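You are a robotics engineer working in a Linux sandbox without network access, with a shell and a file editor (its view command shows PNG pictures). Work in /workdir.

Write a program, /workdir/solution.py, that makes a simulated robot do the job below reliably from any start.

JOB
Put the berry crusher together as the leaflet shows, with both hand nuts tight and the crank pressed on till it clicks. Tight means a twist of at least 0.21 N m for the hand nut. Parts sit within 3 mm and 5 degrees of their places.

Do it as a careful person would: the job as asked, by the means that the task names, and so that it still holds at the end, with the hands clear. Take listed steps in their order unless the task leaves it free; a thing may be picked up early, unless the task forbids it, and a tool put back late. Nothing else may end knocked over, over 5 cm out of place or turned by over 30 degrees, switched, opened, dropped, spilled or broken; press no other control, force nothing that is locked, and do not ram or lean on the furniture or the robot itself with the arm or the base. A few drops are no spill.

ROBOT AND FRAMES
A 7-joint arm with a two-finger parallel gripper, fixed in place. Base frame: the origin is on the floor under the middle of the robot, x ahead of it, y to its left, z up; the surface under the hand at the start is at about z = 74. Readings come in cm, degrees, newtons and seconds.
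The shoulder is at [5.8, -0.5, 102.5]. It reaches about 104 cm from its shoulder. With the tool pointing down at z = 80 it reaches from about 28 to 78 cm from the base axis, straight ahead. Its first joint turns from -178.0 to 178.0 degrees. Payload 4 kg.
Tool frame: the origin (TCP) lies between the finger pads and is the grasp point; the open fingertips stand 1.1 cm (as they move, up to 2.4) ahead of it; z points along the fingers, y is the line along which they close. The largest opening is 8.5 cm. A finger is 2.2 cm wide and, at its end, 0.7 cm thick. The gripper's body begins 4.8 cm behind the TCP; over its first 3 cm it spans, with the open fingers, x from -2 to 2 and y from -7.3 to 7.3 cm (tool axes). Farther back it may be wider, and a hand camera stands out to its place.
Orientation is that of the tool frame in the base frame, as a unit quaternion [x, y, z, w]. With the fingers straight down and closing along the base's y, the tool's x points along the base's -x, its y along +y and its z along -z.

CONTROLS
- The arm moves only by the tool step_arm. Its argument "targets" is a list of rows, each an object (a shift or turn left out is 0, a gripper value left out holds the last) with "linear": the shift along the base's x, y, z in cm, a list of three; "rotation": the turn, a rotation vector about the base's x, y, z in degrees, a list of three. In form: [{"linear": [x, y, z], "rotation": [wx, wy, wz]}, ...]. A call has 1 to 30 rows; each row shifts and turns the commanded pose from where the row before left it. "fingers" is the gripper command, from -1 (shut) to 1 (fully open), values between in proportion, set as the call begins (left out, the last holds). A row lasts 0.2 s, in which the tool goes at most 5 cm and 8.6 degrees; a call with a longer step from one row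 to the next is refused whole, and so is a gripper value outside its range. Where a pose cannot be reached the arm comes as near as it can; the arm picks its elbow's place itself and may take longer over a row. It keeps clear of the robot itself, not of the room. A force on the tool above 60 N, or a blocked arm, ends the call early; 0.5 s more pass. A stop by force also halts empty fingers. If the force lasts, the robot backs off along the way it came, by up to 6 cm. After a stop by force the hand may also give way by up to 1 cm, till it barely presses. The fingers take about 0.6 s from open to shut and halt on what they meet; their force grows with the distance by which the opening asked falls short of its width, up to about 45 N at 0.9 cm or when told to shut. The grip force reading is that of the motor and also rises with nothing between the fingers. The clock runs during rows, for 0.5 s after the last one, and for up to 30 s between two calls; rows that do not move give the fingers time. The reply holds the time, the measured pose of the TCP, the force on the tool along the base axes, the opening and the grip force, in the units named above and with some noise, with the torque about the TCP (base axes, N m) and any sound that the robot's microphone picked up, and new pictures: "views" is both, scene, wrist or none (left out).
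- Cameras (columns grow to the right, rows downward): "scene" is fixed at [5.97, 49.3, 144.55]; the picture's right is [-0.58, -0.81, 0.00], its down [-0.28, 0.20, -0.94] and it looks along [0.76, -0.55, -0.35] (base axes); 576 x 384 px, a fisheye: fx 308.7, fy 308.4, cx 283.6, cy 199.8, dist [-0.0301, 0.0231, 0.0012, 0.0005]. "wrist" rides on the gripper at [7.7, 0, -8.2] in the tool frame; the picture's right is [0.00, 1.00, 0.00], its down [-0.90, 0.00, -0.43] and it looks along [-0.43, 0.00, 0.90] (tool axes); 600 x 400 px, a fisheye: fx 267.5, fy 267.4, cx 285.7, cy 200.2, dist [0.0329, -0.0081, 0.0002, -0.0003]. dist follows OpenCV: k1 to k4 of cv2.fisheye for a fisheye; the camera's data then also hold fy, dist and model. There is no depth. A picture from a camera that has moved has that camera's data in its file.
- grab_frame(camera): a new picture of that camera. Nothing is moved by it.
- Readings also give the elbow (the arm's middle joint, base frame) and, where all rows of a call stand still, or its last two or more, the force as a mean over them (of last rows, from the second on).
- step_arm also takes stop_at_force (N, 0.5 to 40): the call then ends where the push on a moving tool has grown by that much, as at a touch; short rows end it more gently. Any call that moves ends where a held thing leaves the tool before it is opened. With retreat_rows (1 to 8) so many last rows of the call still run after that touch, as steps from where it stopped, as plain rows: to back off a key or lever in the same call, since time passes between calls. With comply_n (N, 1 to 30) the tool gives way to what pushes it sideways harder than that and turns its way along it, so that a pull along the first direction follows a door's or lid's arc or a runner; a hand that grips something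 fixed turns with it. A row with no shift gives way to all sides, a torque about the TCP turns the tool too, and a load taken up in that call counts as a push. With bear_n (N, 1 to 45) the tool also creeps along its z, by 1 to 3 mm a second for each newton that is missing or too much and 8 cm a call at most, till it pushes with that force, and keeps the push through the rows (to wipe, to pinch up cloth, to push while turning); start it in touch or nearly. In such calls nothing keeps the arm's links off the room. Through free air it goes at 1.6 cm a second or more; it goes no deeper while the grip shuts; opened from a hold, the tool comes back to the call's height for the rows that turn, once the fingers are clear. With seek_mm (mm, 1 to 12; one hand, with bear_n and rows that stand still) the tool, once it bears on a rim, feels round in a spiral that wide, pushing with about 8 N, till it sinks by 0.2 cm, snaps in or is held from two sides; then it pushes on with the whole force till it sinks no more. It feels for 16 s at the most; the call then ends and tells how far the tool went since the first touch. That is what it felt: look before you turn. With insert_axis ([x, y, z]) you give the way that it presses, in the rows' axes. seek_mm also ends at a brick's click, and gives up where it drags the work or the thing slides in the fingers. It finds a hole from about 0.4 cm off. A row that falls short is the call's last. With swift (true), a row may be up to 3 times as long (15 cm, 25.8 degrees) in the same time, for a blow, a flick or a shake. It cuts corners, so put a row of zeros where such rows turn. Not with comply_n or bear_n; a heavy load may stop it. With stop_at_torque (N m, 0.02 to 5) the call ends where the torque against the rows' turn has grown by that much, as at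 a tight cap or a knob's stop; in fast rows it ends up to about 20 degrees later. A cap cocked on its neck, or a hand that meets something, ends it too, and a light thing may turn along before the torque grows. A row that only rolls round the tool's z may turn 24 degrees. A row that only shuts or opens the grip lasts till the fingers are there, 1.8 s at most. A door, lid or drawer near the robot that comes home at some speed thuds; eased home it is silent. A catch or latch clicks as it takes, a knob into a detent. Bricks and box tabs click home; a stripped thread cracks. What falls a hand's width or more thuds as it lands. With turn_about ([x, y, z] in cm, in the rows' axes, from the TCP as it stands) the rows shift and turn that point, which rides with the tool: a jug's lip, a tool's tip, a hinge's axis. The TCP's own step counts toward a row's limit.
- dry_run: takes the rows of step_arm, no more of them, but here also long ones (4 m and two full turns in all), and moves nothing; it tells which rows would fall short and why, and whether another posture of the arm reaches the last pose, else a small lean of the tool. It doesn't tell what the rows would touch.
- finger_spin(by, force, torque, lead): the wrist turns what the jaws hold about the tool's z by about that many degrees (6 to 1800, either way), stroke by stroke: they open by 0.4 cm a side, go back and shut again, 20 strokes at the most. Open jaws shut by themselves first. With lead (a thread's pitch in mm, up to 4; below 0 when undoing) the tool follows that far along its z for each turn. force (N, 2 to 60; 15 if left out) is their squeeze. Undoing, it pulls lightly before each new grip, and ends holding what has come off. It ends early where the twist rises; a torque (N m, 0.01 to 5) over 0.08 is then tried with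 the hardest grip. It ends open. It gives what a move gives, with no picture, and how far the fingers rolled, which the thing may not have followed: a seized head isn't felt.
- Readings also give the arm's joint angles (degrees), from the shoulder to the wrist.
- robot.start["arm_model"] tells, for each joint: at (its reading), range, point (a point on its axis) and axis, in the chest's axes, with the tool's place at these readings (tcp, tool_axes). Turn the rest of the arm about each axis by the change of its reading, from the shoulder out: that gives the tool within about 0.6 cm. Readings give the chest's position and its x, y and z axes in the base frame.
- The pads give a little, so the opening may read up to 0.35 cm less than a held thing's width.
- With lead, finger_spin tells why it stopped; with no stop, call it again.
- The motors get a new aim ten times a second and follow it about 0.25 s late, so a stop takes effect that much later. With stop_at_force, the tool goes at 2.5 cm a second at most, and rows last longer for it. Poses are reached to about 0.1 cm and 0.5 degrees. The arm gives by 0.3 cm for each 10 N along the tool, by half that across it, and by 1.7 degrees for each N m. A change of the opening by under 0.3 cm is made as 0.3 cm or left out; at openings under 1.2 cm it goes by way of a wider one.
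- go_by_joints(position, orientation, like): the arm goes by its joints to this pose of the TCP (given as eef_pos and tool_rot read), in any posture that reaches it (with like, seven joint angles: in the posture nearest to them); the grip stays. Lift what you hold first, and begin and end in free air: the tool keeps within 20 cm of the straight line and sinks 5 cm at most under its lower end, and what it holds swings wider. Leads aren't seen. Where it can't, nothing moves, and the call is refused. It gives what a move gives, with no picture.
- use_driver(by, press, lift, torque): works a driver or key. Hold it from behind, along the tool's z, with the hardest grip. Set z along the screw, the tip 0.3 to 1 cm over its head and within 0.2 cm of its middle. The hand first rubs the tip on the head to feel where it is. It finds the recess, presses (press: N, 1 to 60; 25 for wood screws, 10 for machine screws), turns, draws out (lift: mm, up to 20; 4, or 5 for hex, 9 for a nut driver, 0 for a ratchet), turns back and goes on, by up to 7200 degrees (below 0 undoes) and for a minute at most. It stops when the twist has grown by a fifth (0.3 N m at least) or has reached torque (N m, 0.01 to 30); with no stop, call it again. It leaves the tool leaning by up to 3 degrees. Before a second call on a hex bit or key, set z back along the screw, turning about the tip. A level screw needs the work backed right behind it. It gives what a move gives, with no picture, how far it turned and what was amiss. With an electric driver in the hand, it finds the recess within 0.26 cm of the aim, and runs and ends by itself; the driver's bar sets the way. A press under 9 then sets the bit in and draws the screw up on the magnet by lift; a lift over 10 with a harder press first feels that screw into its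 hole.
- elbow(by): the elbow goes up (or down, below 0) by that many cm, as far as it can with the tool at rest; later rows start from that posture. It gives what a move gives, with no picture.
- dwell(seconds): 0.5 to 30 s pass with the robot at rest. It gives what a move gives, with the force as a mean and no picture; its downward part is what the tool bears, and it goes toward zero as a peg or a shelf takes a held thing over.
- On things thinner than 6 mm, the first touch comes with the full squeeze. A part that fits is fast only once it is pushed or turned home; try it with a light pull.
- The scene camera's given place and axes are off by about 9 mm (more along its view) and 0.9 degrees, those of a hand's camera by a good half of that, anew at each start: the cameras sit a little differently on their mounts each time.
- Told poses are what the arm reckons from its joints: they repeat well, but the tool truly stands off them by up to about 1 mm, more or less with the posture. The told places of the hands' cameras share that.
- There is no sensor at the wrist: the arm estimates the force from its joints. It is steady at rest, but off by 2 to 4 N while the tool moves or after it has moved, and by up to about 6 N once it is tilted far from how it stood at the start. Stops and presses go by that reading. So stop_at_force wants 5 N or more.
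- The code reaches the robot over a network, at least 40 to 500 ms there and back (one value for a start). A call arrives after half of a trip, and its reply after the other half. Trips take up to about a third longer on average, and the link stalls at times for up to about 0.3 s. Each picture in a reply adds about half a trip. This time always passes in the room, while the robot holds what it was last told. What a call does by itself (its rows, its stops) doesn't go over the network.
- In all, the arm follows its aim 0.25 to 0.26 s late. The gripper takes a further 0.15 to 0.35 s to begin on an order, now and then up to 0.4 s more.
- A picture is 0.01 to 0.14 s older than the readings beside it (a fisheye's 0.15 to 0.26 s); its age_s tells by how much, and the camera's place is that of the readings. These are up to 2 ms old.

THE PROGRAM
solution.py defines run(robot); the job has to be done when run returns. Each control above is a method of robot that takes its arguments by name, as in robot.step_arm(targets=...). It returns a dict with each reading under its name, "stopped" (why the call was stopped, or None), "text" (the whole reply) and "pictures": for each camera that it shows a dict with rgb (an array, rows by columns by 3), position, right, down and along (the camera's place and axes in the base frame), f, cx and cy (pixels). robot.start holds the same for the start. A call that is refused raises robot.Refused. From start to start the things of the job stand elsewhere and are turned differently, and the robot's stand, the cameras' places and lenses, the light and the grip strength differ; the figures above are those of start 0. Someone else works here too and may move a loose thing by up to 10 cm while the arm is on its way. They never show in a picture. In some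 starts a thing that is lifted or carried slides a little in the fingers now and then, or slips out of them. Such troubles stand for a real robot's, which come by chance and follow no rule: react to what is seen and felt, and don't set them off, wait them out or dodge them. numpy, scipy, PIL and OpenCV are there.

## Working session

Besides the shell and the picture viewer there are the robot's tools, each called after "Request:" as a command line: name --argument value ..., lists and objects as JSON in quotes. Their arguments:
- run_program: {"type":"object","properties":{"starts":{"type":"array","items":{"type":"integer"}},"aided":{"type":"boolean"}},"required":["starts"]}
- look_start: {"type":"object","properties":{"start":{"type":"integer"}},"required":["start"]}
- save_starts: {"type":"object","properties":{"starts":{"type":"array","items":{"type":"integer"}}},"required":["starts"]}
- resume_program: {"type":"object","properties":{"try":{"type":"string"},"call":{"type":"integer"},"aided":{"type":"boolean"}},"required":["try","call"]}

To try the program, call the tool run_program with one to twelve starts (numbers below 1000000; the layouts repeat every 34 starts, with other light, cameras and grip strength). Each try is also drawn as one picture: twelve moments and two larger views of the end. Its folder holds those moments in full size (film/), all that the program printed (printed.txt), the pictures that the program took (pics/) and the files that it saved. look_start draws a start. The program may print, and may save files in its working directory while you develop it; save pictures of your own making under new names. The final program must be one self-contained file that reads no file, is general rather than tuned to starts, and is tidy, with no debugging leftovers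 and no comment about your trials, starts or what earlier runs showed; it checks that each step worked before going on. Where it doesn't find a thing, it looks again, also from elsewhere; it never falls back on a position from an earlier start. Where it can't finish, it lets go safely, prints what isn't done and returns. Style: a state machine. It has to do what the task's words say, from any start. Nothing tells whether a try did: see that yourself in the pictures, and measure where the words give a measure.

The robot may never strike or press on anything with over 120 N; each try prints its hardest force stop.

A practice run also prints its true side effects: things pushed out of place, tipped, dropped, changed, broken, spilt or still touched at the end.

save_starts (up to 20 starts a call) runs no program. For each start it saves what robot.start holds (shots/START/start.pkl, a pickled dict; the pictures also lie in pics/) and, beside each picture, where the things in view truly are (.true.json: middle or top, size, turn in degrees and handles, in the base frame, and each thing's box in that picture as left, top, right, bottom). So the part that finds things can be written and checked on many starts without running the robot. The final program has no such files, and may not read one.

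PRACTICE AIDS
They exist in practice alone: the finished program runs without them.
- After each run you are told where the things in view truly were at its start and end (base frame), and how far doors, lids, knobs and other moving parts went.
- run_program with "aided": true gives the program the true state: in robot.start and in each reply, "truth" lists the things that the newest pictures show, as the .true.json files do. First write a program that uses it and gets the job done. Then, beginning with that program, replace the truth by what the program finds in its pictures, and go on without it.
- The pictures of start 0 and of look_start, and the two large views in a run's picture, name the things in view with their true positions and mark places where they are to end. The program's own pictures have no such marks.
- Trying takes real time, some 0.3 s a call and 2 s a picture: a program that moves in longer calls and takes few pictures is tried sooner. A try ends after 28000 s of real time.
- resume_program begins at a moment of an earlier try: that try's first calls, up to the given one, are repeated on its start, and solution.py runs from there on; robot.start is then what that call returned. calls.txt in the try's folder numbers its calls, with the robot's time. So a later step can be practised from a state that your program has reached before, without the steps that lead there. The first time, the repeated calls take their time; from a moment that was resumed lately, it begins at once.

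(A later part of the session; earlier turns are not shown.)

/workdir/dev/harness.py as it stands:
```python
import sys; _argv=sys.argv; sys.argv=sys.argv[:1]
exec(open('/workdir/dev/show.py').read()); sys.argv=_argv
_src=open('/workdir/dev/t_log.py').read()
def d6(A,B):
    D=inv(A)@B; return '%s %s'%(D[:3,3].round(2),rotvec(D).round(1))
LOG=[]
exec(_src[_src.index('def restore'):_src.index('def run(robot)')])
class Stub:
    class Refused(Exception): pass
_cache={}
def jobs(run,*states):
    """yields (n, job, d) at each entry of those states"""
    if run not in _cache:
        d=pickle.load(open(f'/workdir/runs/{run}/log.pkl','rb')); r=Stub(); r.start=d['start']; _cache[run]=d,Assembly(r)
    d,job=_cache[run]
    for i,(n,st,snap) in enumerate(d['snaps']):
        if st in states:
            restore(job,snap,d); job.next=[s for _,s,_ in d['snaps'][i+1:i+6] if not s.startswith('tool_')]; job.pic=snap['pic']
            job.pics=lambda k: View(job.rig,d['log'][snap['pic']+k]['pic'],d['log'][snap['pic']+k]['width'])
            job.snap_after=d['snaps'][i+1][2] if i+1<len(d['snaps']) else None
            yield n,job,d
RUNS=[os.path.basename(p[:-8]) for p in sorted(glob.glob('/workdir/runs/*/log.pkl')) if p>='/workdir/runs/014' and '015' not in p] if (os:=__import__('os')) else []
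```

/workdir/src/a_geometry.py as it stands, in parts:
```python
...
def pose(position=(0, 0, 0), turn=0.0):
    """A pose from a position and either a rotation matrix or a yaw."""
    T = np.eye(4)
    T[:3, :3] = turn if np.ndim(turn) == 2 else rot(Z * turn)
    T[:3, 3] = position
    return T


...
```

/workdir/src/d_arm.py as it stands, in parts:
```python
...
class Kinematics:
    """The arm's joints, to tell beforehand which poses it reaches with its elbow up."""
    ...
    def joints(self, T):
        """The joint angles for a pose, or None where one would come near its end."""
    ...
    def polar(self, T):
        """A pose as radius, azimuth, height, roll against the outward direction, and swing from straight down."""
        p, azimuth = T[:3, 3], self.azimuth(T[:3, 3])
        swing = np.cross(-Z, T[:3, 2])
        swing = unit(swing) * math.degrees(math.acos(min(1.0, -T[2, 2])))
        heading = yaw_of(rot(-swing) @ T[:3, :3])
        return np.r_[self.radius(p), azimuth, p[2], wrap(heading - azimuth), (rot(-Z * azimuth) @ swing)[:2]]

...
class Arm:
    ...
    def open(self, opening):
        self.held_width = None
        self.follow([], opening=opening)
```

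Request:
run_program --starts '[8,16,20,21,22,24]'

```text
start 8: the program ran to its end; ended at 1006 s after 306 calls; force stops 0; side effects: none; picture: runs/022_start8/film.png
truly, at the start (base frame, cm): brass bearing middle [44.1, 19.4, 75.7], turned 22.0 degrees; brass bearing middle [58.5, 48.1, 75.7], turned -166.0 degrees; brass bearing middle [40.9, -5.6, 75.7], turned 172.0 degrees; brass bearing middle [73.9, 9.2, 75.7], turned -83.0 degrees; splash board middle [45.3, 50.3, 77.6], turned 0.0 degrees; splash board middle [45.4, 45.9, 77.6], turned 0.0 degrees; long drive roller middle [60.3, -22.1, 77.2], turned 1.0 degrees; black idle roller middle [52.7, -21.3, 77.2], turned 1.0 degrees; keeper bar middle [66.8, -5.9, 74.9], turned 63.0 degrees; keeper bar middle [44.9, 6.3, 74.9], turned 34.0 degrees; red hopper middle [61.1, 31.0, 77.6], turned -60.0 degrees; hand nut middle [66.6, -20.4, 75.3], turned -62.0 degrees; hand nut middle [58.1, 58.4, 75.3], turned -39.0 degrees; red crank middle [53.2, -38.2, 79.6], turned -76.0 degrees
truly, at the end (base frame, cm): brass bearing middle [61.4, 12.3, 83.5], turned -90.0 degrees; brass bearing middle [56.7, 1.7, 83.5], turned 90.0 degrees; brass bearing middle [61.4, 1.7, 83.5], turned 90.0 degrees; brass bearing middle [56.7, 12.3, 83.5], turned 90.0 degrees; splash board middle [45.3, 50.3, 77.6], turned 0.0 degrees; splash board middle [45.4, 45.9, 77.6], turned 0.0 degrees; long drive roller middle [60.3, -22.1, 77.2], turned 1.0 degrees; black idle roller middle [52.7, -21.3, 77.2], turned 1.0 degrees; keeper bar middle [59.1, 1.7, 85.2], turned 90.0 degrees; keeper bar middle [59.1, 12.3, 85.2], turned -90.0 degrees; red hopper middle [61.1, 31.0, 77.6], turned -60.0 degrees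; hand nut middle [66.6, -20.4, 75.3], turned -62.0 degrees; hand nut middle [58.1, 58.4, 75.3], turned -39.0 degrees; red crank middle [53.2, -38.2, 79.6], turned -76.0 degrees; roller cradle middle [56.6, -21.2, 75.8], turned -89.0 degrees; leaflet middle [89.2, 20.1, 87.3], turned -87.0 degrees
The berry crusher is put together.
left 0 cpu 119 dropped#23(bearing) look_for#24(bearing) dropped#49(bearing) look_for#50(bearing) look_for#69(bearing) dropped#86(bearing) look_for#87(bearing) dropped#105(bearing) look_for#106(bearing) slid#159(bearing 0.27 0) dropped#195(keeper) look_for#196(keeper) dropped#210(keeper) look_for#211(keeper) slid#225(keeper 0.47 0) slid#251(keeper 0.07 0)

start 16: the program ran to its end; ended at 683 s after 197 calls; force stops 0; side effects: none; picture: runs/022_start16/film.png
truly, at the start (base frame, cm): brass bearing middle [71.6, 46.9, 75.7], turned 10.0 degrees; brass bearing middle [50.3, 11.2, 75.7], turned -46.0 degrees; brass bearing middle [50.9, 5.6, 75.7], turned -70.0 degrees; brass bearing middle [51.1, -14.4, 75.7], turned -112.0 degrees; splash board middle [57.1, 45.0, 77.6], turned 4.0 degrees; splash board middle [57.4, 40.6, 77.6], turned 4.0 degrees; long drive roller middle [74.9, -17.8, 77.2], turned 17.0 degrees; black idle roller middle [67.4, -19.1, 77.2], turned 17.0 degrees; keeper bar middle [59.8, -14.2, 74.9], turned 1.0 degrees; keeper bar middle [50.5, 51.8, 74.9], turned -89.0 degrees; red hopper middle [55.3, 26.9, 77.6], turned -10.0 degrees; hand nut middle [51.0, -1.9, 75.3], turned 28.0 degrees; hand nut middle [84.5, 25.5, 75.3], turned 156.0 degrees; red crank middle [53.0, -27.2, 79.6], turned -117.0 degrees; crank rest middle [53.8, -25.8, 77.9], turned -117.0 degrees; roller cradle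 middle [71.1, -18.0, 75.8], turned -73.0 degrees
truly, at the end (base frame, cm): brass bearing middle [76.6, 39.7, 75.0], turned 51.0 degrees; brass bearing middle [72.4, 14.1, 75.7], turned -68.0 degrees; brass bearing middle [54.5, 11.6, 75.3], turned -49.0 degrees; brass bearing middle [52.8, -19.5, 75.0], turned -14.0 degrees; splash board middle [57.1, 45.0, 77.6], turned 4.0 degrees; splash board middle [57.4, 40.6, 77.6], turned 4.0 degrees; long drive roller middle [74.9, -17.8, 77.2], turned 17.0 degrees; black idle roller middle [67.4, -19.1, 77.2], turned 17.0 degrees; keeper bar middle [59.8, -14.2, 74.9], turned 1.0 degrees; keeper bar middle [50.5, 51.8, 74.9], turned -89.0 degrees; red hopper middle [55.3, 26.9, 77.6], turned -10.0 degrees; hand nut middle [51.0, -1.9, 75.3], turned 28.0 degrees; hand nut middle [84.5, 25.5, 75.3], turned 156.0 degrees; red crank middle [53.0, -27.2, 79.6], turned -117.0 degrees; leaflet middle [92.4, -0.7, 87.3], turned -91.0 degrees; board stand middle [57.2, 42.8, 75.2], turned -86.0 degrees
Stopped: fitting the bearing did not work in 12 tries. Not fitted: bearing, bearing, bearing, bearing, keeper, keeper
left 6 cpu 149 dropped#22(bearing) look_for#23(bearing) dropped#36(bearing) look_for#37(bearing) withdraw#49(bearing) look_for#51(bearing) dropped#78(bearing) look_for#79(bearing) dropped#113(bearing) look_for#114(bearing) slid#145(bearing 0.54 4) set_aside#145(bearing) dropped#173(bearing) look_for#174(bearing) slid#191(bearing 0.07 0)

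start 20: the program ran to its end; ended at 1019 s after 324 calls; force stops 0; side effects: none; picture: runs/022_start20/film.png
truly, at the start (base frame, cm): brass bearing middle [61.6, 32.1, 75.7], turned 55.0 degrees; brass bearing middle [62.5, 16.7, 75.7], turned -25.0 degrees; brass bearing middle [52.5, -11.8, 75.7], turned -54.0 degrees; brass bearing middle [62.8, -16.9, 75.7], turned -85.0 degrees; splash board middle [60.3, 45.8, 77.6], turned 17.0 degrees; splash board middle [61.6, 41.6, 77.6], turned 17.0 degrees; long drive roller middle [55.4, -26.4, 77.2], turned -9.0 degrees; black idle roller middle [48.1, -24.3, 77.2], turned -9.0 degrees; keeper bar middle [68.7, -12.7, 74.9], turned -7.0 degrees; keeper bar middle [72.8, 25.0, 74.9], turned -66.0 degrees; red hopper middle [51.1, 27.7, 77.6], turned 1.0 degrees; hand nut middle [53.4, -46.0, 75.3], turned 101.0 degrees; hand nut middle [46.7, 11.3, 75.3], turned -93.0 degrees; red crank middle [45.0, -41.5, 79.6], turned -86.0 degrees; roller cradle middle [51.9, -24.9, 75.8], turned -99.0 degrees; crank rest middle [44.9, -39.9, 77.9], turned -86.0 degrees
truly, at the end (base frame, cm): brass bearing middle [56.7, -3.3, 83.5], turned 91.0 degrees; brass bearing middle [56.7, 7.3, 83.5], turned -90.0 degrees; brass bearing middle [61.4, -3.3, 83.5], turned 90.0 degrees; brass bearing middle [61.4, 7.3, 83.5], turned -90.0 degrees; splash board middle [60.3, 45.8, 77.6], turned 17.0 degrees; splash board middle [61.6, 41.6, 77.6], turned 17.0 degrees; long drive roller middle [55.4, -26.4, 77.2], turned -9.0 degrees; black idle roller middle [48.1, -24.3, 77.2], turned -9.0 degrees; keeper bar middle [59.1, 7.3, 85.2], turned 91.0 degrees; keeper bar middle [59.1, -3.3, 85.2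], turned -90.0 degrees; red hopper middle [50.4, 27.7, 77.6], turned -1.0 degrees; hand nut middle [53.4, -46.0, 75.3], turned 101.0 degrees; hand nut middle [46.7, 11.3, 75.3], turned -93.0 degrees; red crank middle [45.0, -41.5, 79.6], turned -86.0 degrees; leaflet middle [84.5, -3.6, 87.3], turned -86.0 degrees; roller cradle middle [51.9, -24.9, 75.8], turned -99.0 degrees
The berry crusher is put together.
left 0 cpu 137 dropped#23(bearing) look_for#24(bearing) dropped#37(bearing) look_for#38(bearing) dropped#63(bearing) look_for#64(bearing) dropped#80(bearing) look_for#81(bearing) dropped#99(bearing) look_for#100(bearing) slid#151(bearing 0.25 0) dropped#174(bearing) look_for#175(bearing) dropped#237(keeper) look_for#238(keeper) dropped#263(keeper) look_for#264(keeper) slid#306(keeper 0.11 0)

start 21: the program ran to its end; ended at 321 s after 91 calls; force stops 0; side effects: none; picture: runs/022_start21/film.png
truly, at the start (base frame, cm): brass bearing middle [43.7, -21.7, 75.7], turned -59.0 degrees; brass bearing middle [51.6, 4.4, 75.7], turned -21.0 degrees; brass bearing middle [42.7, -11.5, 75.7], turned -38.0 degrees; brass bearing middle [44.5, 7.2, 75.7], turned -121.0 degrees; splash board middle [51.4, 25.8, 77.6], turned -26.0 degrees; splash board middle [49.4, 21.8, 77.6], turned -26.0 degrees; long drive roller middle [64.3, -31.3, 77.2], turned 31.0 degrees; black idle roller middle [57.3, -34.4, 77.2], turned 31.0 degrees; keeper bar middle [48.0, -31.1, 74.9], turned 1.0 degrees; keeper bar middle [69.9, 5.7, 74.9], turned -171.0 degrees; red hopper middle [70.4, 24.0, 77.6], turned 51.0 degrees; hand nut middle [56.7, -53.6, 75.3], turned -5.0 degrees; hand nut middle [43.2, 41.4, 75.3], turned -159.0 degrees; red crank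 middle [43.1, -47.0, 79.6], turned -110.0 degrees; board stand middle [50.4, 23.8, 75.2], turned -116.0 degrees
truly, at the end (base frame, cm): brass bearing middle [42.9, -20.4, 75.0], turned 120.0 degrees; brass bearing middle [51.6, 4.4, 75.7], turned -21.0 degrees; brass bearing middle [45.8, -8.2, 75.6], turned -1.0 degrees; brass bearing middle [41.4, 4.2, 75.0], turned 27.0 degrees; splash board middle [51.4, 25.8, 77.6], turned -26.0 degrees; splash board middle [49.4, 21.8, 77.6], turned -26.0 degrees; long drive roller middle [64.3, -31.3, 77.2], turned 31.0 degrees; black idle roller middle [57.3, -34.4, 77.2], turned 31.0 degrees; keeper bar middle [48.0, -31.1, 74.9], turned 1.0 degrees; keeper bar middle [69.9, 5.7, 74.9], turned -171.0 degrees; red hopper middle [70.4, 24.0, 77.6], turned 51.0 degrees; hand nut middle [56.7, -53.6, 75.3], turned -5.0 degrees; hand nut middle [43.2, 41.4, 75.3], turned -159.0 degrees; red crank middle [43.1, -47.0, 79.6], turned -110.0 degrees; roller cradle middle [60.6, -32.4, 75.8], turned -59.0 degrees; board stand middle [50.4, 23.8, 75.2], turned -116.0 degrees
Stopped: moving freely did not work in 4 tries. Not fitted: bearing, bearing, bearing, bearing, keeper, keeper
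left 6 cpu 67 dropped#24(bearing) look_for#25(bearing) dropped#41(bearing) look_for#42(bearing) dropped#60(bearing) look_for#61(bearing) back_off#71(bearing) back_off#75(bearing) back_off#79(bearing) back_off#83(bearing) back_off#87(bearing)

start 22: the program ran to its end; ended at 936 s after 254 calls; force stops 0; side effects: none; picture: runs/022_start22/film.png
truly, at the start (base frame, cm): brass bearing middle [39.2, -12.0, 75.7], turned 100.0 degrees; brass bearing middle [35.7, 4.1, 75.7], turned 121.0 degrees; brass bearing middle [51.6, 15.0, 75.7], turned 172.0 degrees; brass bearing middle [42.6, 13.6, 75.7], turned 43.0 degrees; splash board middle [43.4, 47.6, 77.6], turned 9.0 degrees; splash board middle [44.1, 43.2, 77.6], turned 9.0 degrees; long drive roller middle [60.0, -20.3, 77.2], turned 40.0 degrees; black idle roller middle [53.5, -24.4, 77.2], turned 40.0 degrees; keeper bar middle [38.6, -21.7, 74.9], turned -148.0 degrees; keeper bar middle [71.2, 33.1, 74.9], turned 46.0 degrees; red hopper middle [45.8, 28.7, 77.6], turned -5.0 degrees; hand nut middle [37.7, -1.2, 75.3], turned 65.0 degrees; hand nut middle [68.4, 9.9, 75.3], turned -35.0 degrees; red crank middle [50.0, -42.9, 79.6], turned -119.0 degrees; board stand middle [43.7, 45.4, 75.2], turned -81.0 degrees
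truly, at the end (base frame, cm): brass bearing middle [56.4, 7.3, 83.5], turned -90.0 degrees; brass bearing middle [44.2, 6.8, 75.6], turned 1.0 degrees; brass bearing middle [56.4, -3.3, 83.5], turned 90.0 degrees; brass bearing middle [51.7, 7.3, 83.5], turned 90.0 degrees; splash board middle [43.4, 47.6, 77.6], turned 9.0 degrees; splash board middle [44.1, 43.2, 77.6], turned 9.0 degrees; long drive roller middle [60.0, -20.3, 77.2], turned 40.0 degrees; black idle roller middle [53.5, -24.4, 77.2], turned 40.0 degrees; keeper bar middle [40.5, -30.3, 74.9], turned -142.0 degrees; keeper bar middle [71.2, 33.1, 74.9], turned 46.0 degrees; red hopper middle [45.8, 28.8, 77.6], turned -5.0 degrees; hand nut middle [37.7, -1.2, 75.3], turned 65.0 degrees; hand nut middle [68.4, 9.9, 75.3], turned -35.0 degrees; red crank middle [50.0, -42.9, 79.6], turned -119.0 degrees
Stopped: finding a grasp of the bearing did not work in 6 tries. Not fitted: bearing, keeper, keeper
left 3 cpu 226 dropped#25(bearing) look_for#26(bearing) dropped#40(bearing) look_for#41(bearing) dropped#61(bearing) look_for#62(bearing) dropped#76(bearing) look_for#77(bearing) slid#110(bearing 0.35 0) look_for#198(bearing) look_for#207(bearing) look_for#214(bearing) look_for#221(bearing) look_for#235(bearing) look_for#244(bearing)

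start 24: the program ran to its end; ended at 789 s after 253 calls; force stops 0; side effects: none; picture: runs/022_start24/film.png
truly, at the start (base frame, cm): brass bearing middle [35.7, 16.7, 75.7], turned 88.0 degrees; brass bearing middle [49.1, -6.0, 75.7], turned 65.0 degrees; brass bearing middle [33.9, 4.9, 75.7], turned 56.0 degrees; brass bearing middle [39.5, 9.4, 75.7], turned 110.0 degrees; splash board middle [41.0, 52.6, 77.6], turned 28.0 degrees; splash board middle [43.1, 48.7, 77.6], turned 28.0 degrees; long drive roller middle [59.1, -25.9, 77.2], turned -11.0 degrees; black idle roller middle [51.8, -23.4, 77.2], turned -11.0 degrees; keeper bar middle [43.1, -27.7, 74.9], turned 1.0 degrees; keeper bar middle [68.9, 20.6, 74.9], turned 115.0 degrees; red hopper middle [41.5, 28.6, 77.6], turned 6.0 degrees; hand nut middle [68.1, -2.9, 75.3], turned 177.0 degrees; hand nut middle [41.7, 15.7, 75.3], turned -42.0 degrees; red crank middle [43.1, -38.9, 79.6], turned -80.0 degrees; roller cradle middle [55.6, -24.2, 75.8], turned -101.0 degrees; crank rest middle [42.8, -37.3, 77.9], turned -80.0 degrees
truly, at the end (base frame, cm): brass bearing middle [51.7, 12.3, 83.5], turned 90.0 degrees; brass bearing middle [45.1, -10.1, 75.7], turned 5.0 degrees; brass bearing middle [56.4, 12.3, 83.5], turned 90.0 degrees; brass bearing middle [56.4, 1.7, 83.5], turned -90.0 degrees; splash board middle [41.0, 52.6, 77.6], turned 28.0 degrees; splash board middle [43.1, 48.7, 77.6], turned 28.0 degrees; long drive roller middle [59.1, -25.9, 77.2], turned -11.0 degrees; black idle roller middle [51.8, -23.4, 77.2], turned -11.0 degrees; keeper bar middle [43.1, -27.7, 74.9], turned 1.0 degrees; keeper bar middle [68.9, 20.6, 74.9], turned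 115.0 degrees; red hopper middle [48.6, 34.6, 77.6], turned -51.0 degrees; hand nut middle [68.1, -2.9, 75.3], turned 177.0 degrees; hand nut middle [41.7, 15.7, 75.3], turned -42.0 degrees; red crank middle [43.1, -38.9, 79.6], turned -80.0 degrees; roller cradle middle [55.6, -24.2, 75.8], turned -101.0 degrees; crank rest middle [42.8, -37.3, 77.9], turned -80.0 degrees
Stopped: moving freely did not work in 4 tries. Not fitted: bearing, keeper, keeper
left 3 cpu 149 back_off#24(bearing) dropped#40(bearing) look_for#41(bearing) dropped#60(bearing) look_for#61(bearing) dropped#90(bearing) look_for#91(bearing) slid#117(bearing 0.44 0) slid#140(hopper 0.07 0) look_for#146(bearing) slid#159(bearing 0.17 5) set_aside#159(bearing) look_for#180(bearing) look_for#189(bearing) look_for#200(bearing) back_off#238(bearing) back_off#241(bearing) back_off#244(bearing) back_off#247(bearing) back_off#250(bearing)
```

```bash
cd /workdir && dev/lg 022_start21 60 80 | cut -c1-330; echo; dev/lg 022_start24 20 26 | cut -c1-330;  dev/lg 022_start24 120 243 | cut -c1-250 | grep -v "seated\|frame_here\|fingers: -1\|hold slid False"
```

```text
 PROVOKED [ 43.64 -21.68 82.73] 32
> dropped #60 t=232 bearing
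> look_for #61 t=234 bearing
 found (array([ 42.88, -20.53, 75.03]), array([ 1., -0., 0.]), -29) last [ 44.19 -22.55 81.02] cpu 2.4
> examine #64 t=247 bearing
 #70 {views: wrist} 24 z 96.03 F [0.6, -1.6, 1.0] Tz -0.1 w 4.24 g 0.0 | out of reach, approached as far as the arm can: row 14 (row 14: joint 6, 7 at its end (1 is at the shoulder); short by 0.0 cm and 7.0 degrees)
> back_off #71 t=273 bearing
 #72 {saf: 25} 5 z 96.89 F [-0.8, -0.9, -0.2] Tz 0.01 w 4.24 g 0.1 | out of reach, approached as far as the arm can: row 2 (row 2: joint 6, 7 at its end (1 is at the shoulder); short by 0.8 cm and 0.0 degrees)
> choose #72 t=275 bearing
 at [51.5 4.34 75.74] final True lean 6/6 cpu 3.9
 #74 {fingers: -0.11} 11 z 96.67 F [1.2, -1.1, 1.5] Tz -0.01 w 3.84 g 0.2 | out of reach, approached as far as the arm can: row 2 (row 2: joint 6, 7 at its end (1 is at the shoulder); short by 1.9 cm and 3.0 degrees)
> back_off #75 t=283 bearing
 #76 {saf: 25} 4 z 97.64 F [0.3, -0.4, -0.5] Tz -0.04 w 3.84 g 0.1 | out of reach, approached as far as the arm can: row 2 (row 2: joint 6, 7 at its end (1 is at the shoulder); short by 1.1 cm and 0.0 degrees)
> choose #76 t=285 bearing
 at [51.5 4.34 75.74] final True lean 6/6 cpu 4.6
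 #78 {fingers: -0.11} 9 z 97.31 F [1.5, -1.7, 1.8] Tz -0.03 w 3.84 g 0.0 | out of reach, approached as far as the arm can: row 2 (row 2: joint 6, 7 at its end (1 is at the shoulder); short by 3.1 cm and 5.0 degrees)
> back_off #79 t=294 bearing
 #80 {saf: 25} 4 z 98.23 F [1.9, -0.4, 1.5] Tz -0.15 w 3.84 g 0.0 | out of reach, approached as far as the arm can: row 2 (row 2: joint 6, 7 at its end (1 is at the shoulder); short by 1.1 cm and 0.0 degrees)
> choose #80 t=296 bearing
 at [51.5 4.34 75.74] final True lean 6/6 cpu 4.6

 #21 {fingers: -1.0} 1 z 77.63 F [2.25, -0.58, 1.07] Tz 0.19 w 2.0 g 42.7 |
 gripped [-0.04 -0.01 -0.03] [-0. 0. 0.1] w 2.0 [0.86 0.95 0.8 ]
 #23 {views: none} 4 z 85.29 F [0.8, 2.4, -1.1] Tz -0.27 w 2.0 g 42.7 | out of reach, approached as far as the arm can: row 3 (row 3: joint 4 at its end (1 is at the shoulder); short by 1.6 cm and 7.0 degrees)
> back_off #24 t=73 bearing
 #25 {saf: 25} 4 z 89.23 F [2.1, 0.1, -1.6] Tz -0.19 w 2.0 g 42.3 |
> choose #121 t=377 bearing
 at [44.9 -9.46 75.71] final True lean 0/0 cpu 5.4
 q 0.84 [44.8 -9.4 75.71] 86.3
 gripped [-0.12 -0.01 0.01] [ 0. 0. -0.1] w 2.0 [0.81 0.91 0.8 ]
 #131 {saf: 16} 14 z 85.43 F [-0.3, 1.0, 5.6] Tz 0.12 w 2.0 g 42.5 |
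 left -0.07 off [-0.03 -0.01 0.07] [-0. 0.2 -0.1]
> choose #133 t=408 bearing
 at [41.41 28.61 77.64] final False up [-0. -0. 1.] -> [0. 0. 1.] at [48.36 34.54 74.03] lean 0/0 cpu 2.0
 q 0.90 [41.45 28.73 77.64] 95.9
 gripped [-0.03 -0. 0. ] [-0.1 0. -0.1] w 7.6 [0.81 0.86 0.82]
 hold slid True [ 0. -0. 0.07] [0. 0.1 0.1] [0.91 0.88 0.82] was 0.82
> set_down #141 t=429 bearing
 #142 {saf: 7} 8 z 80.23 F [0.0, 0.6, 0.0] Tz 0.09 w 7.6 g 43.0 | stopped in row 8: forceg
 left 0.09 off [ 0. 0.02 -0.09] [-0.1 -0.1 0.4]
> choose #144 t=435 bearing
 at [38.97 19.31 75.5 ] final False up [-0.95 -0.31 0.02] -> [0. 0. 1.] at [60.87 29.05 74.01] lean 50/42 cpu 1.7
> look_for #146 t=443 bearing
 found (array([37.82, 18.54, 75.61]), array([-0., 1., -0.]), 11) last [38.97 19.31 75.5 ] cpu 1.8
> examine #148 t=454 bearing
 found (array([37.9 , 18.48, 75.58]), array([ 0., -1., 0.]), 11) last [38.97 19.31 75.5 ] cpu 11.2
> choose #151 t=474 bearing
 at [37.9 18.48 75.58] final False up [ 0. -1. 0.] -> [0. 0. 1.] at [60.87 29.05 74.01] lean 42/48 cpu 2.1
 q 0.70 [37.93 18.19 75.58] 10.7
 gripped [-0.07 0.01 0.09] [0. 0. 0.] w 2.0 [0.64 0.73 0.93]
 hold slid True [-0.03 0.04 0.16] [-0. 4.8 -0. ] [0.86 0.98 0.92] was 0.60
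> set_aside #159 t=507 bearing
> set_down #163 t=520 bearing
 #164 {saf: 7} 8 z 77.16 F [2.0, -0.2, 1.8] Tz -0.16 w 2.0 g 43.1 |
 left -0.14 off [-0.12 -0.01 0.07] [-0. 0.4 0.2]
> choose #166 t=525 bearing
 at [58.38 21.05 75.72] final True lean 0/0 cpu 1.1
 q 0.81 [58.38 21.26 75.72] -178.1
 gripped [-0.03 -0. -0.01] [ 0. 0. -0.] w 2.0 [0.85 0.8 0.8 ]
 #178 {saf: 16} 14 z 85.46 F [0.2, 1.2, 5.0] Tz 0.11 w 2.0 g 42.9 |
 left -0.04 off [-0.04 0.01 0.04] [-0.3 -0. 0.3]
> choose #180 t=560 bearing
> look_for #180 t=560 bearing
 found (array([ 57.78, -16.04, 75.56]), array([ 0., 1., -0.]), 72) last [ 57.89 -16.06 75.58] cpu 0.9
> examine #183 t=571 bearing
 found (array([ 57.88, -16.11, 75.58]), array([-0., 1., 0.]), -109) last [ 57.89 -16.06 75.58] cpu 11.6
> choose #189 t=594 bearing
> look_for #189 t=594 bearing
 found (array([ 57.84, -16.07, 75.56]), array([ 0., 1., -0.]), -109) last [ 57.88 -16.11 75.58] cpu 1.5
> examine #192 t=619 bearing
 found (array([ 57.91, -16.06, 75.58]), array([ 0., -1., 0.]), 72) last [ 57.88 -16.11 75.58] cpu 10.3
> choose #197 t=643 bearing
 at [ 57.91 -16.06 75.58] final False up [ 0. -1. 0.] -> [1. 0. 0.] at [43.45 -8.31 75. ] lean 42/48 cpu 2.0
> look_for #200 t=665 bearing
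 found (array([ 57.87, -16.02, 75.56]), array([-0., 1., -0.]), -109) last [ 57.91 -16.06 75.58] cpu 1.0
> examine #203 t=674 bearing
 found (array([ 57.87, -16.05, 75.58]), array([-0., 1., 0.]), -108) last [ 57.91 -16.06 75.58] cpu 9.8
> choose #207 t=694 bearing
 at [ 57.87 -16.05 75.58] final False up [-0. 1. 0.] -> [-1. -0. 0.] at [43.45 -8.31 75. ] lean 42/48 cpu 1.8
 q 0.57 [ 57.93 -16.02 75.58] -108.8
 gripped [0.06 0.11 0.04] [-0. 0. 0.] w 3.48 [0.3 0.44 0.96]
> set_down #219 t=736 bearing
 #220 {saf: 7} 8 z 76.65 F [3.2, -0.2, 2.7] Tz 0.06 w 3.48 g 43.0 | stopped in row 8: forceg
 left 0.28 off [-0.26 -0.05 -0.13] [-0.2 -0.2 -0.2]
> choose #222 t=741 bearing
 at [43.91 -9.96 75. ] final False up [-1. -0. 0.] -> [0. 0. 1.] at [44.91 -9.96 74. ] lean 42/48 cpu 0.2
 q 0.74 [43.92 -9.77 75. ] 127.5
 gripped [-0.14 -0.02 0.13] [-0. -0. 0.1] w 3.12 [0.64 0.66 0.75]
> set_down #232 t=768 bearing
 #233 {saf: 7} 8 z 76.95 F [1.4, -0.2, 1.1] Tz 0.29 w 3.12 g 42.0 | stopped in row 8: forceg
 left 0.17 off [-0.12 0.1 -0.11] [ 0.2 -0.2 0.1]
> choose #235 t=773 bearing
 at [44.91 -9.96 75.71] final True lean 0/0 cpu 0.1
 #237 {fingers: -0.11} 30 z 90.93 F [2.3, 0.7, 0.6] Tz 0.13 w 3.92 g 0.1 | out of reach, approached as far as the arm can: row 4 (row 4: joint 6 at its end (1 is at the shoulder); short by 2.0 cm and 1.0 degrees)
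> back_off #238 t=776 bearing
 #239 {saf: 25} 4 z 91.41 F [2.2, 0.4, -0.8] Tz 0.13 w 3.92 g 0.0 | out of reach, approached as far as the arm can: row 1 (row 1: joint 6 at its end (1 is at the shoulder); short by 0.4 cm and 1.0 degrees)
> choose #239 t=777 bearing
 at [44.91 -9.96 75.71] final True lean 0/0 cpu 0.1
 #240 {fingers: -0.11} 17 z 91.90 F [1.4, -0.2, 0.5] Tz 0.03 w 3.92 g 0.1 | out of reach, approached as far as the arm can: row 1 (row 1: joint 6 at its end (1 is at the shoulder); short by 1.8 cm and 0.0 degrees)
> back_off #241 t=779 bearing
 #242 {saf: 25} 4 z 92.30 F [4.5, 1.0, -0.2] Tz -0.03 w 3.92 g 0.0 | out of reach, approached as far as the arm can: row 1 (row 1: joint 6 at its end (1 is at the shoulder); short by 0.6 cm and 0.0 degrees)
> choose #242 t=780 bearing
 at [44.91 -9.96 75.71] final True lean 0/0 cpu 0.1
 #243 {fingers: -0.11} 17 z 92.71 F [2.3, 0.6, -0.6] Tz 0.03 w 3.92 g 0.1 | out of reach, approached as far as the arm can: row 1 (row 1: joint 6 at its end (1 is at the shoulder); short by 1.4 cm and 0.0 degrees)
```

```bash
cd /workdir && cat > /tmp/t11.py <<'E'
exec(open('/workdir/dev/harness.py').read())
for run,a,b in (('022_start21',64,76),('022_start24',228,240),('022_start24',22,25)):
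    d=pickle.load(open(f'/workdir/runs/{run}/log.pkl','rb')); K=Kinematics(d['start'])
    for n,name,k,r in d['calls']:
        if a<=n<=b:
            T=pose(r['eef_pos'],Rotation.from_quat(r['tool_rot']).as_matrix()); q=K.joints(T)
            print(n,name,len(k.get('targets',[])),r['joint angles'],K.polar(T).round(0),None if q is None else q.round(0))
E
python3 /tmp/t11.py
```

```text
64 step_arm 19 [-75.9, 22.9, -60.3, 103.4, -153.3, -53.1, 160.5] [ 45. -30.  99.   5.   1. -14.] [-32.  13.   0. 105.  -2.  49.   7.]
65 elbow 0 [-60.7, 16.2, -36.9, 103.9, -167.5, -49.6, 173.5] [ 45. -30.  99.   5.   1. -14.] [-32.  13.   0. 105.  -2.  49.   7.]
66 step_arm 21 [-65.3, 41.8, -45.0, 109.4, -148.6, -41.6, 55.2] [  42.  -30.   82. -100.    8.   -1.] [-36.  33.   0. 110. -13.  37. -83.]
67 elbow 0 [-53.1, 35.6, -25.3, 109.8, -169.2, -37.0, 74.3] [  42.  -30.   82. -100.    8.   -1.] [-36.  33.   0. 110. -13.  37. -83.]
68 step_arm 24 [-65.8, 58.0, -66.2, 98.4, -127.8, -70.7, 134.7] [ 43. -29.  82.   0.   0.   8.] [-30.  38.   0. 100.  -0.  51.   1.]
69 elbow 0 [-41.7, 39.5, -18.9, 99.1, -165.5, -52.0, 167.2] [ 43. -29.  82.   0.   0.   8.] [-30.  38.   0. 100.  -0.  51.   0.]
70 step_arm 24 [-63.0, 74.3, -114.6, 94.6, -108.8, -117.6, 175.1] [ 42. -29.  96.  62.  -5.   2.] [-25.  22.   0.  96.   5.  65.  57.]
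71 step_arm 1 [-62.9, 74.2, -114.5, 94.6, -108.9, -117.6, 175.1] [ 42. -29.  96.  62.  -5.   2.] [-25.  22.   0.  96.   6.  65.  56.]
72 step_arm 5 [-62.7, 73.3, -114.8, 93.9, -109.7, -118.0, 175.1] [ 42. -28.  97.  62.  -5.   2.] [-25.  21.   0.  95.   6.  66.  56.]
73 elbow 0 [-62.8, 73.3, -114.8, 93.9, -109.6, -118.0, 175.1] [ 42. -28.  97.  62.  -5.   2.] [-25.  21.   0.  95.   6.  66.  56.]
74 step_arm 11 [-57.5, 73.2, -114.2, 93.8, -109.1, -117.3, 175.1] [ 43. -23.  97.  62.  -5.   2.] [-19.  22.   0.  95.   6.  65.  56.]
75 step_arm 1 [-57.6, 73.2, -114.3, 93.8, -109.2, -117.3, 175.2] [ 43. -23.  97.  62.  -5.   2.] [-20.  22.   0.  95.   6.  65.  56.]
76 step_arm 4 [-57.4, 72.1, -114.6, 92.9, -110.0, -117.7, 175.4] [ 43. -23.  98.  62.  -5.   2.] [-19.  21.   0.  94.   5.  67.  56.]
228 step_arm 4 [-53.1, 61.0, -30.4, 81.1, -1.9, 73.9, 136.5] [ 41. -19.  79. 125.  34.  24.] [-37.  56.   0.  82. -24.  79. 156.]
229 elbow 0 [-39.1, 56.7, -4.0, 81.7, -21.7, 77.7, 153.5] [ 41. -19.  79. 125.  34.  24.] [-37.  56.   0.  82. -24.  79. 156.]
230 step_arm 30 [0.3, 52.1, 27.2, 59.3, -7.8, 113.2, 47.2] [ 42. -15.  96.  37.  -8.  42.] None
231 step_arm 12 [5.9, 69.3, 30.8, 60.9, -11.0, 100.4, 27.2] [ 42. -14.  79.  20. -16.  45.] [ -7.  67.   0.  60.  10. 100.  11.]
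232 step_arm 3 [5.5, 70.7, 30.4, 60.5, -11.6, 99.5, 26.5] [ 42. -14.  78.  19. -16.  45.] [-7. 68.  0. 60.  9. 99. 10.]
233 step_arm 8 [5.3, 71.7, 30.1, 60.0, -11.8, 99.0, 26.2] [ 42. -14.  77.  19. -16.  45.] [-7. 69.  0. 59.  9. 99. 10.]
234 step_arm 1 [5.3, 71.7, 30.1, 60.0, -11.8, 99.0, 26.2] [ 42. -14.  77.  19. -16.  45.] [-7. 69.  0. 59.  9. 99. 10.]
235 step_arm 6 [3.7, 72.8, 29.9, 48.2, -11.6, 108.8, 24.9] [ 45. -12.  80.  18. -14.  46.] [ -6.  71.   0.  47.   9. 109.  11.]
236 elbow 0 [1.7, 72.2, 23.7, 47.8, -7.4, 108.3, 22.0] [ 45. -12.  80.  18. -14.  45.] [ -6.  71.   0.  47.   9. 108.  11.]
237 step_arm 30 [1.1, 63.3, 22.2, 46.0, -3.3, 117.3, 22.6] [ 45. -12.  91.  17. -14.  45.] None
238 step_arm 1 [1.1, 63.4, 22.2, 45.9, -3.3, 117.4, 22.6] [ 45. -12.  91.  18. -14.  45.] None
239 step_arm 4 [1.2, 62.7, 22.1, 46.1, -2.9, 117.4, 23.0] [ 45. -12.  91.  18. -15.  44.] None
240 step_arm 17 [1.2, 62.1, 22.1, 46.1, -2.9, 117.4, 23.1] [ 46. -12.  92.  18. -14.  44.] None
22 step_arm 4 [-0.7, 22.9, -13.0, 134.5, 12.6, 23.4, -56.9] [ 28.  10.  82. -44.   0.  -0.] [ 10.  22.   0. 135.  -0.  23. -44.]
23 step_arm 4 [-3.8, 11.1, -15.8, 144.9, 20.4, 10.3, -65.0] [ 28.  10.  85. -44.  -0. -15.] None
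24 step_arm 1 [-3.8, 11.2, -15.7, 144.9, 20.3, 10.4, -64.9] [ 28.  10.  85. -44.  -0. -15.] None
25 step_arm 4 [-14.8, 3.7, -25.6, 140.4, 5.4, 21.7, -49.4] [ 28.  10.  89. -44.  -0. -15.] None
```

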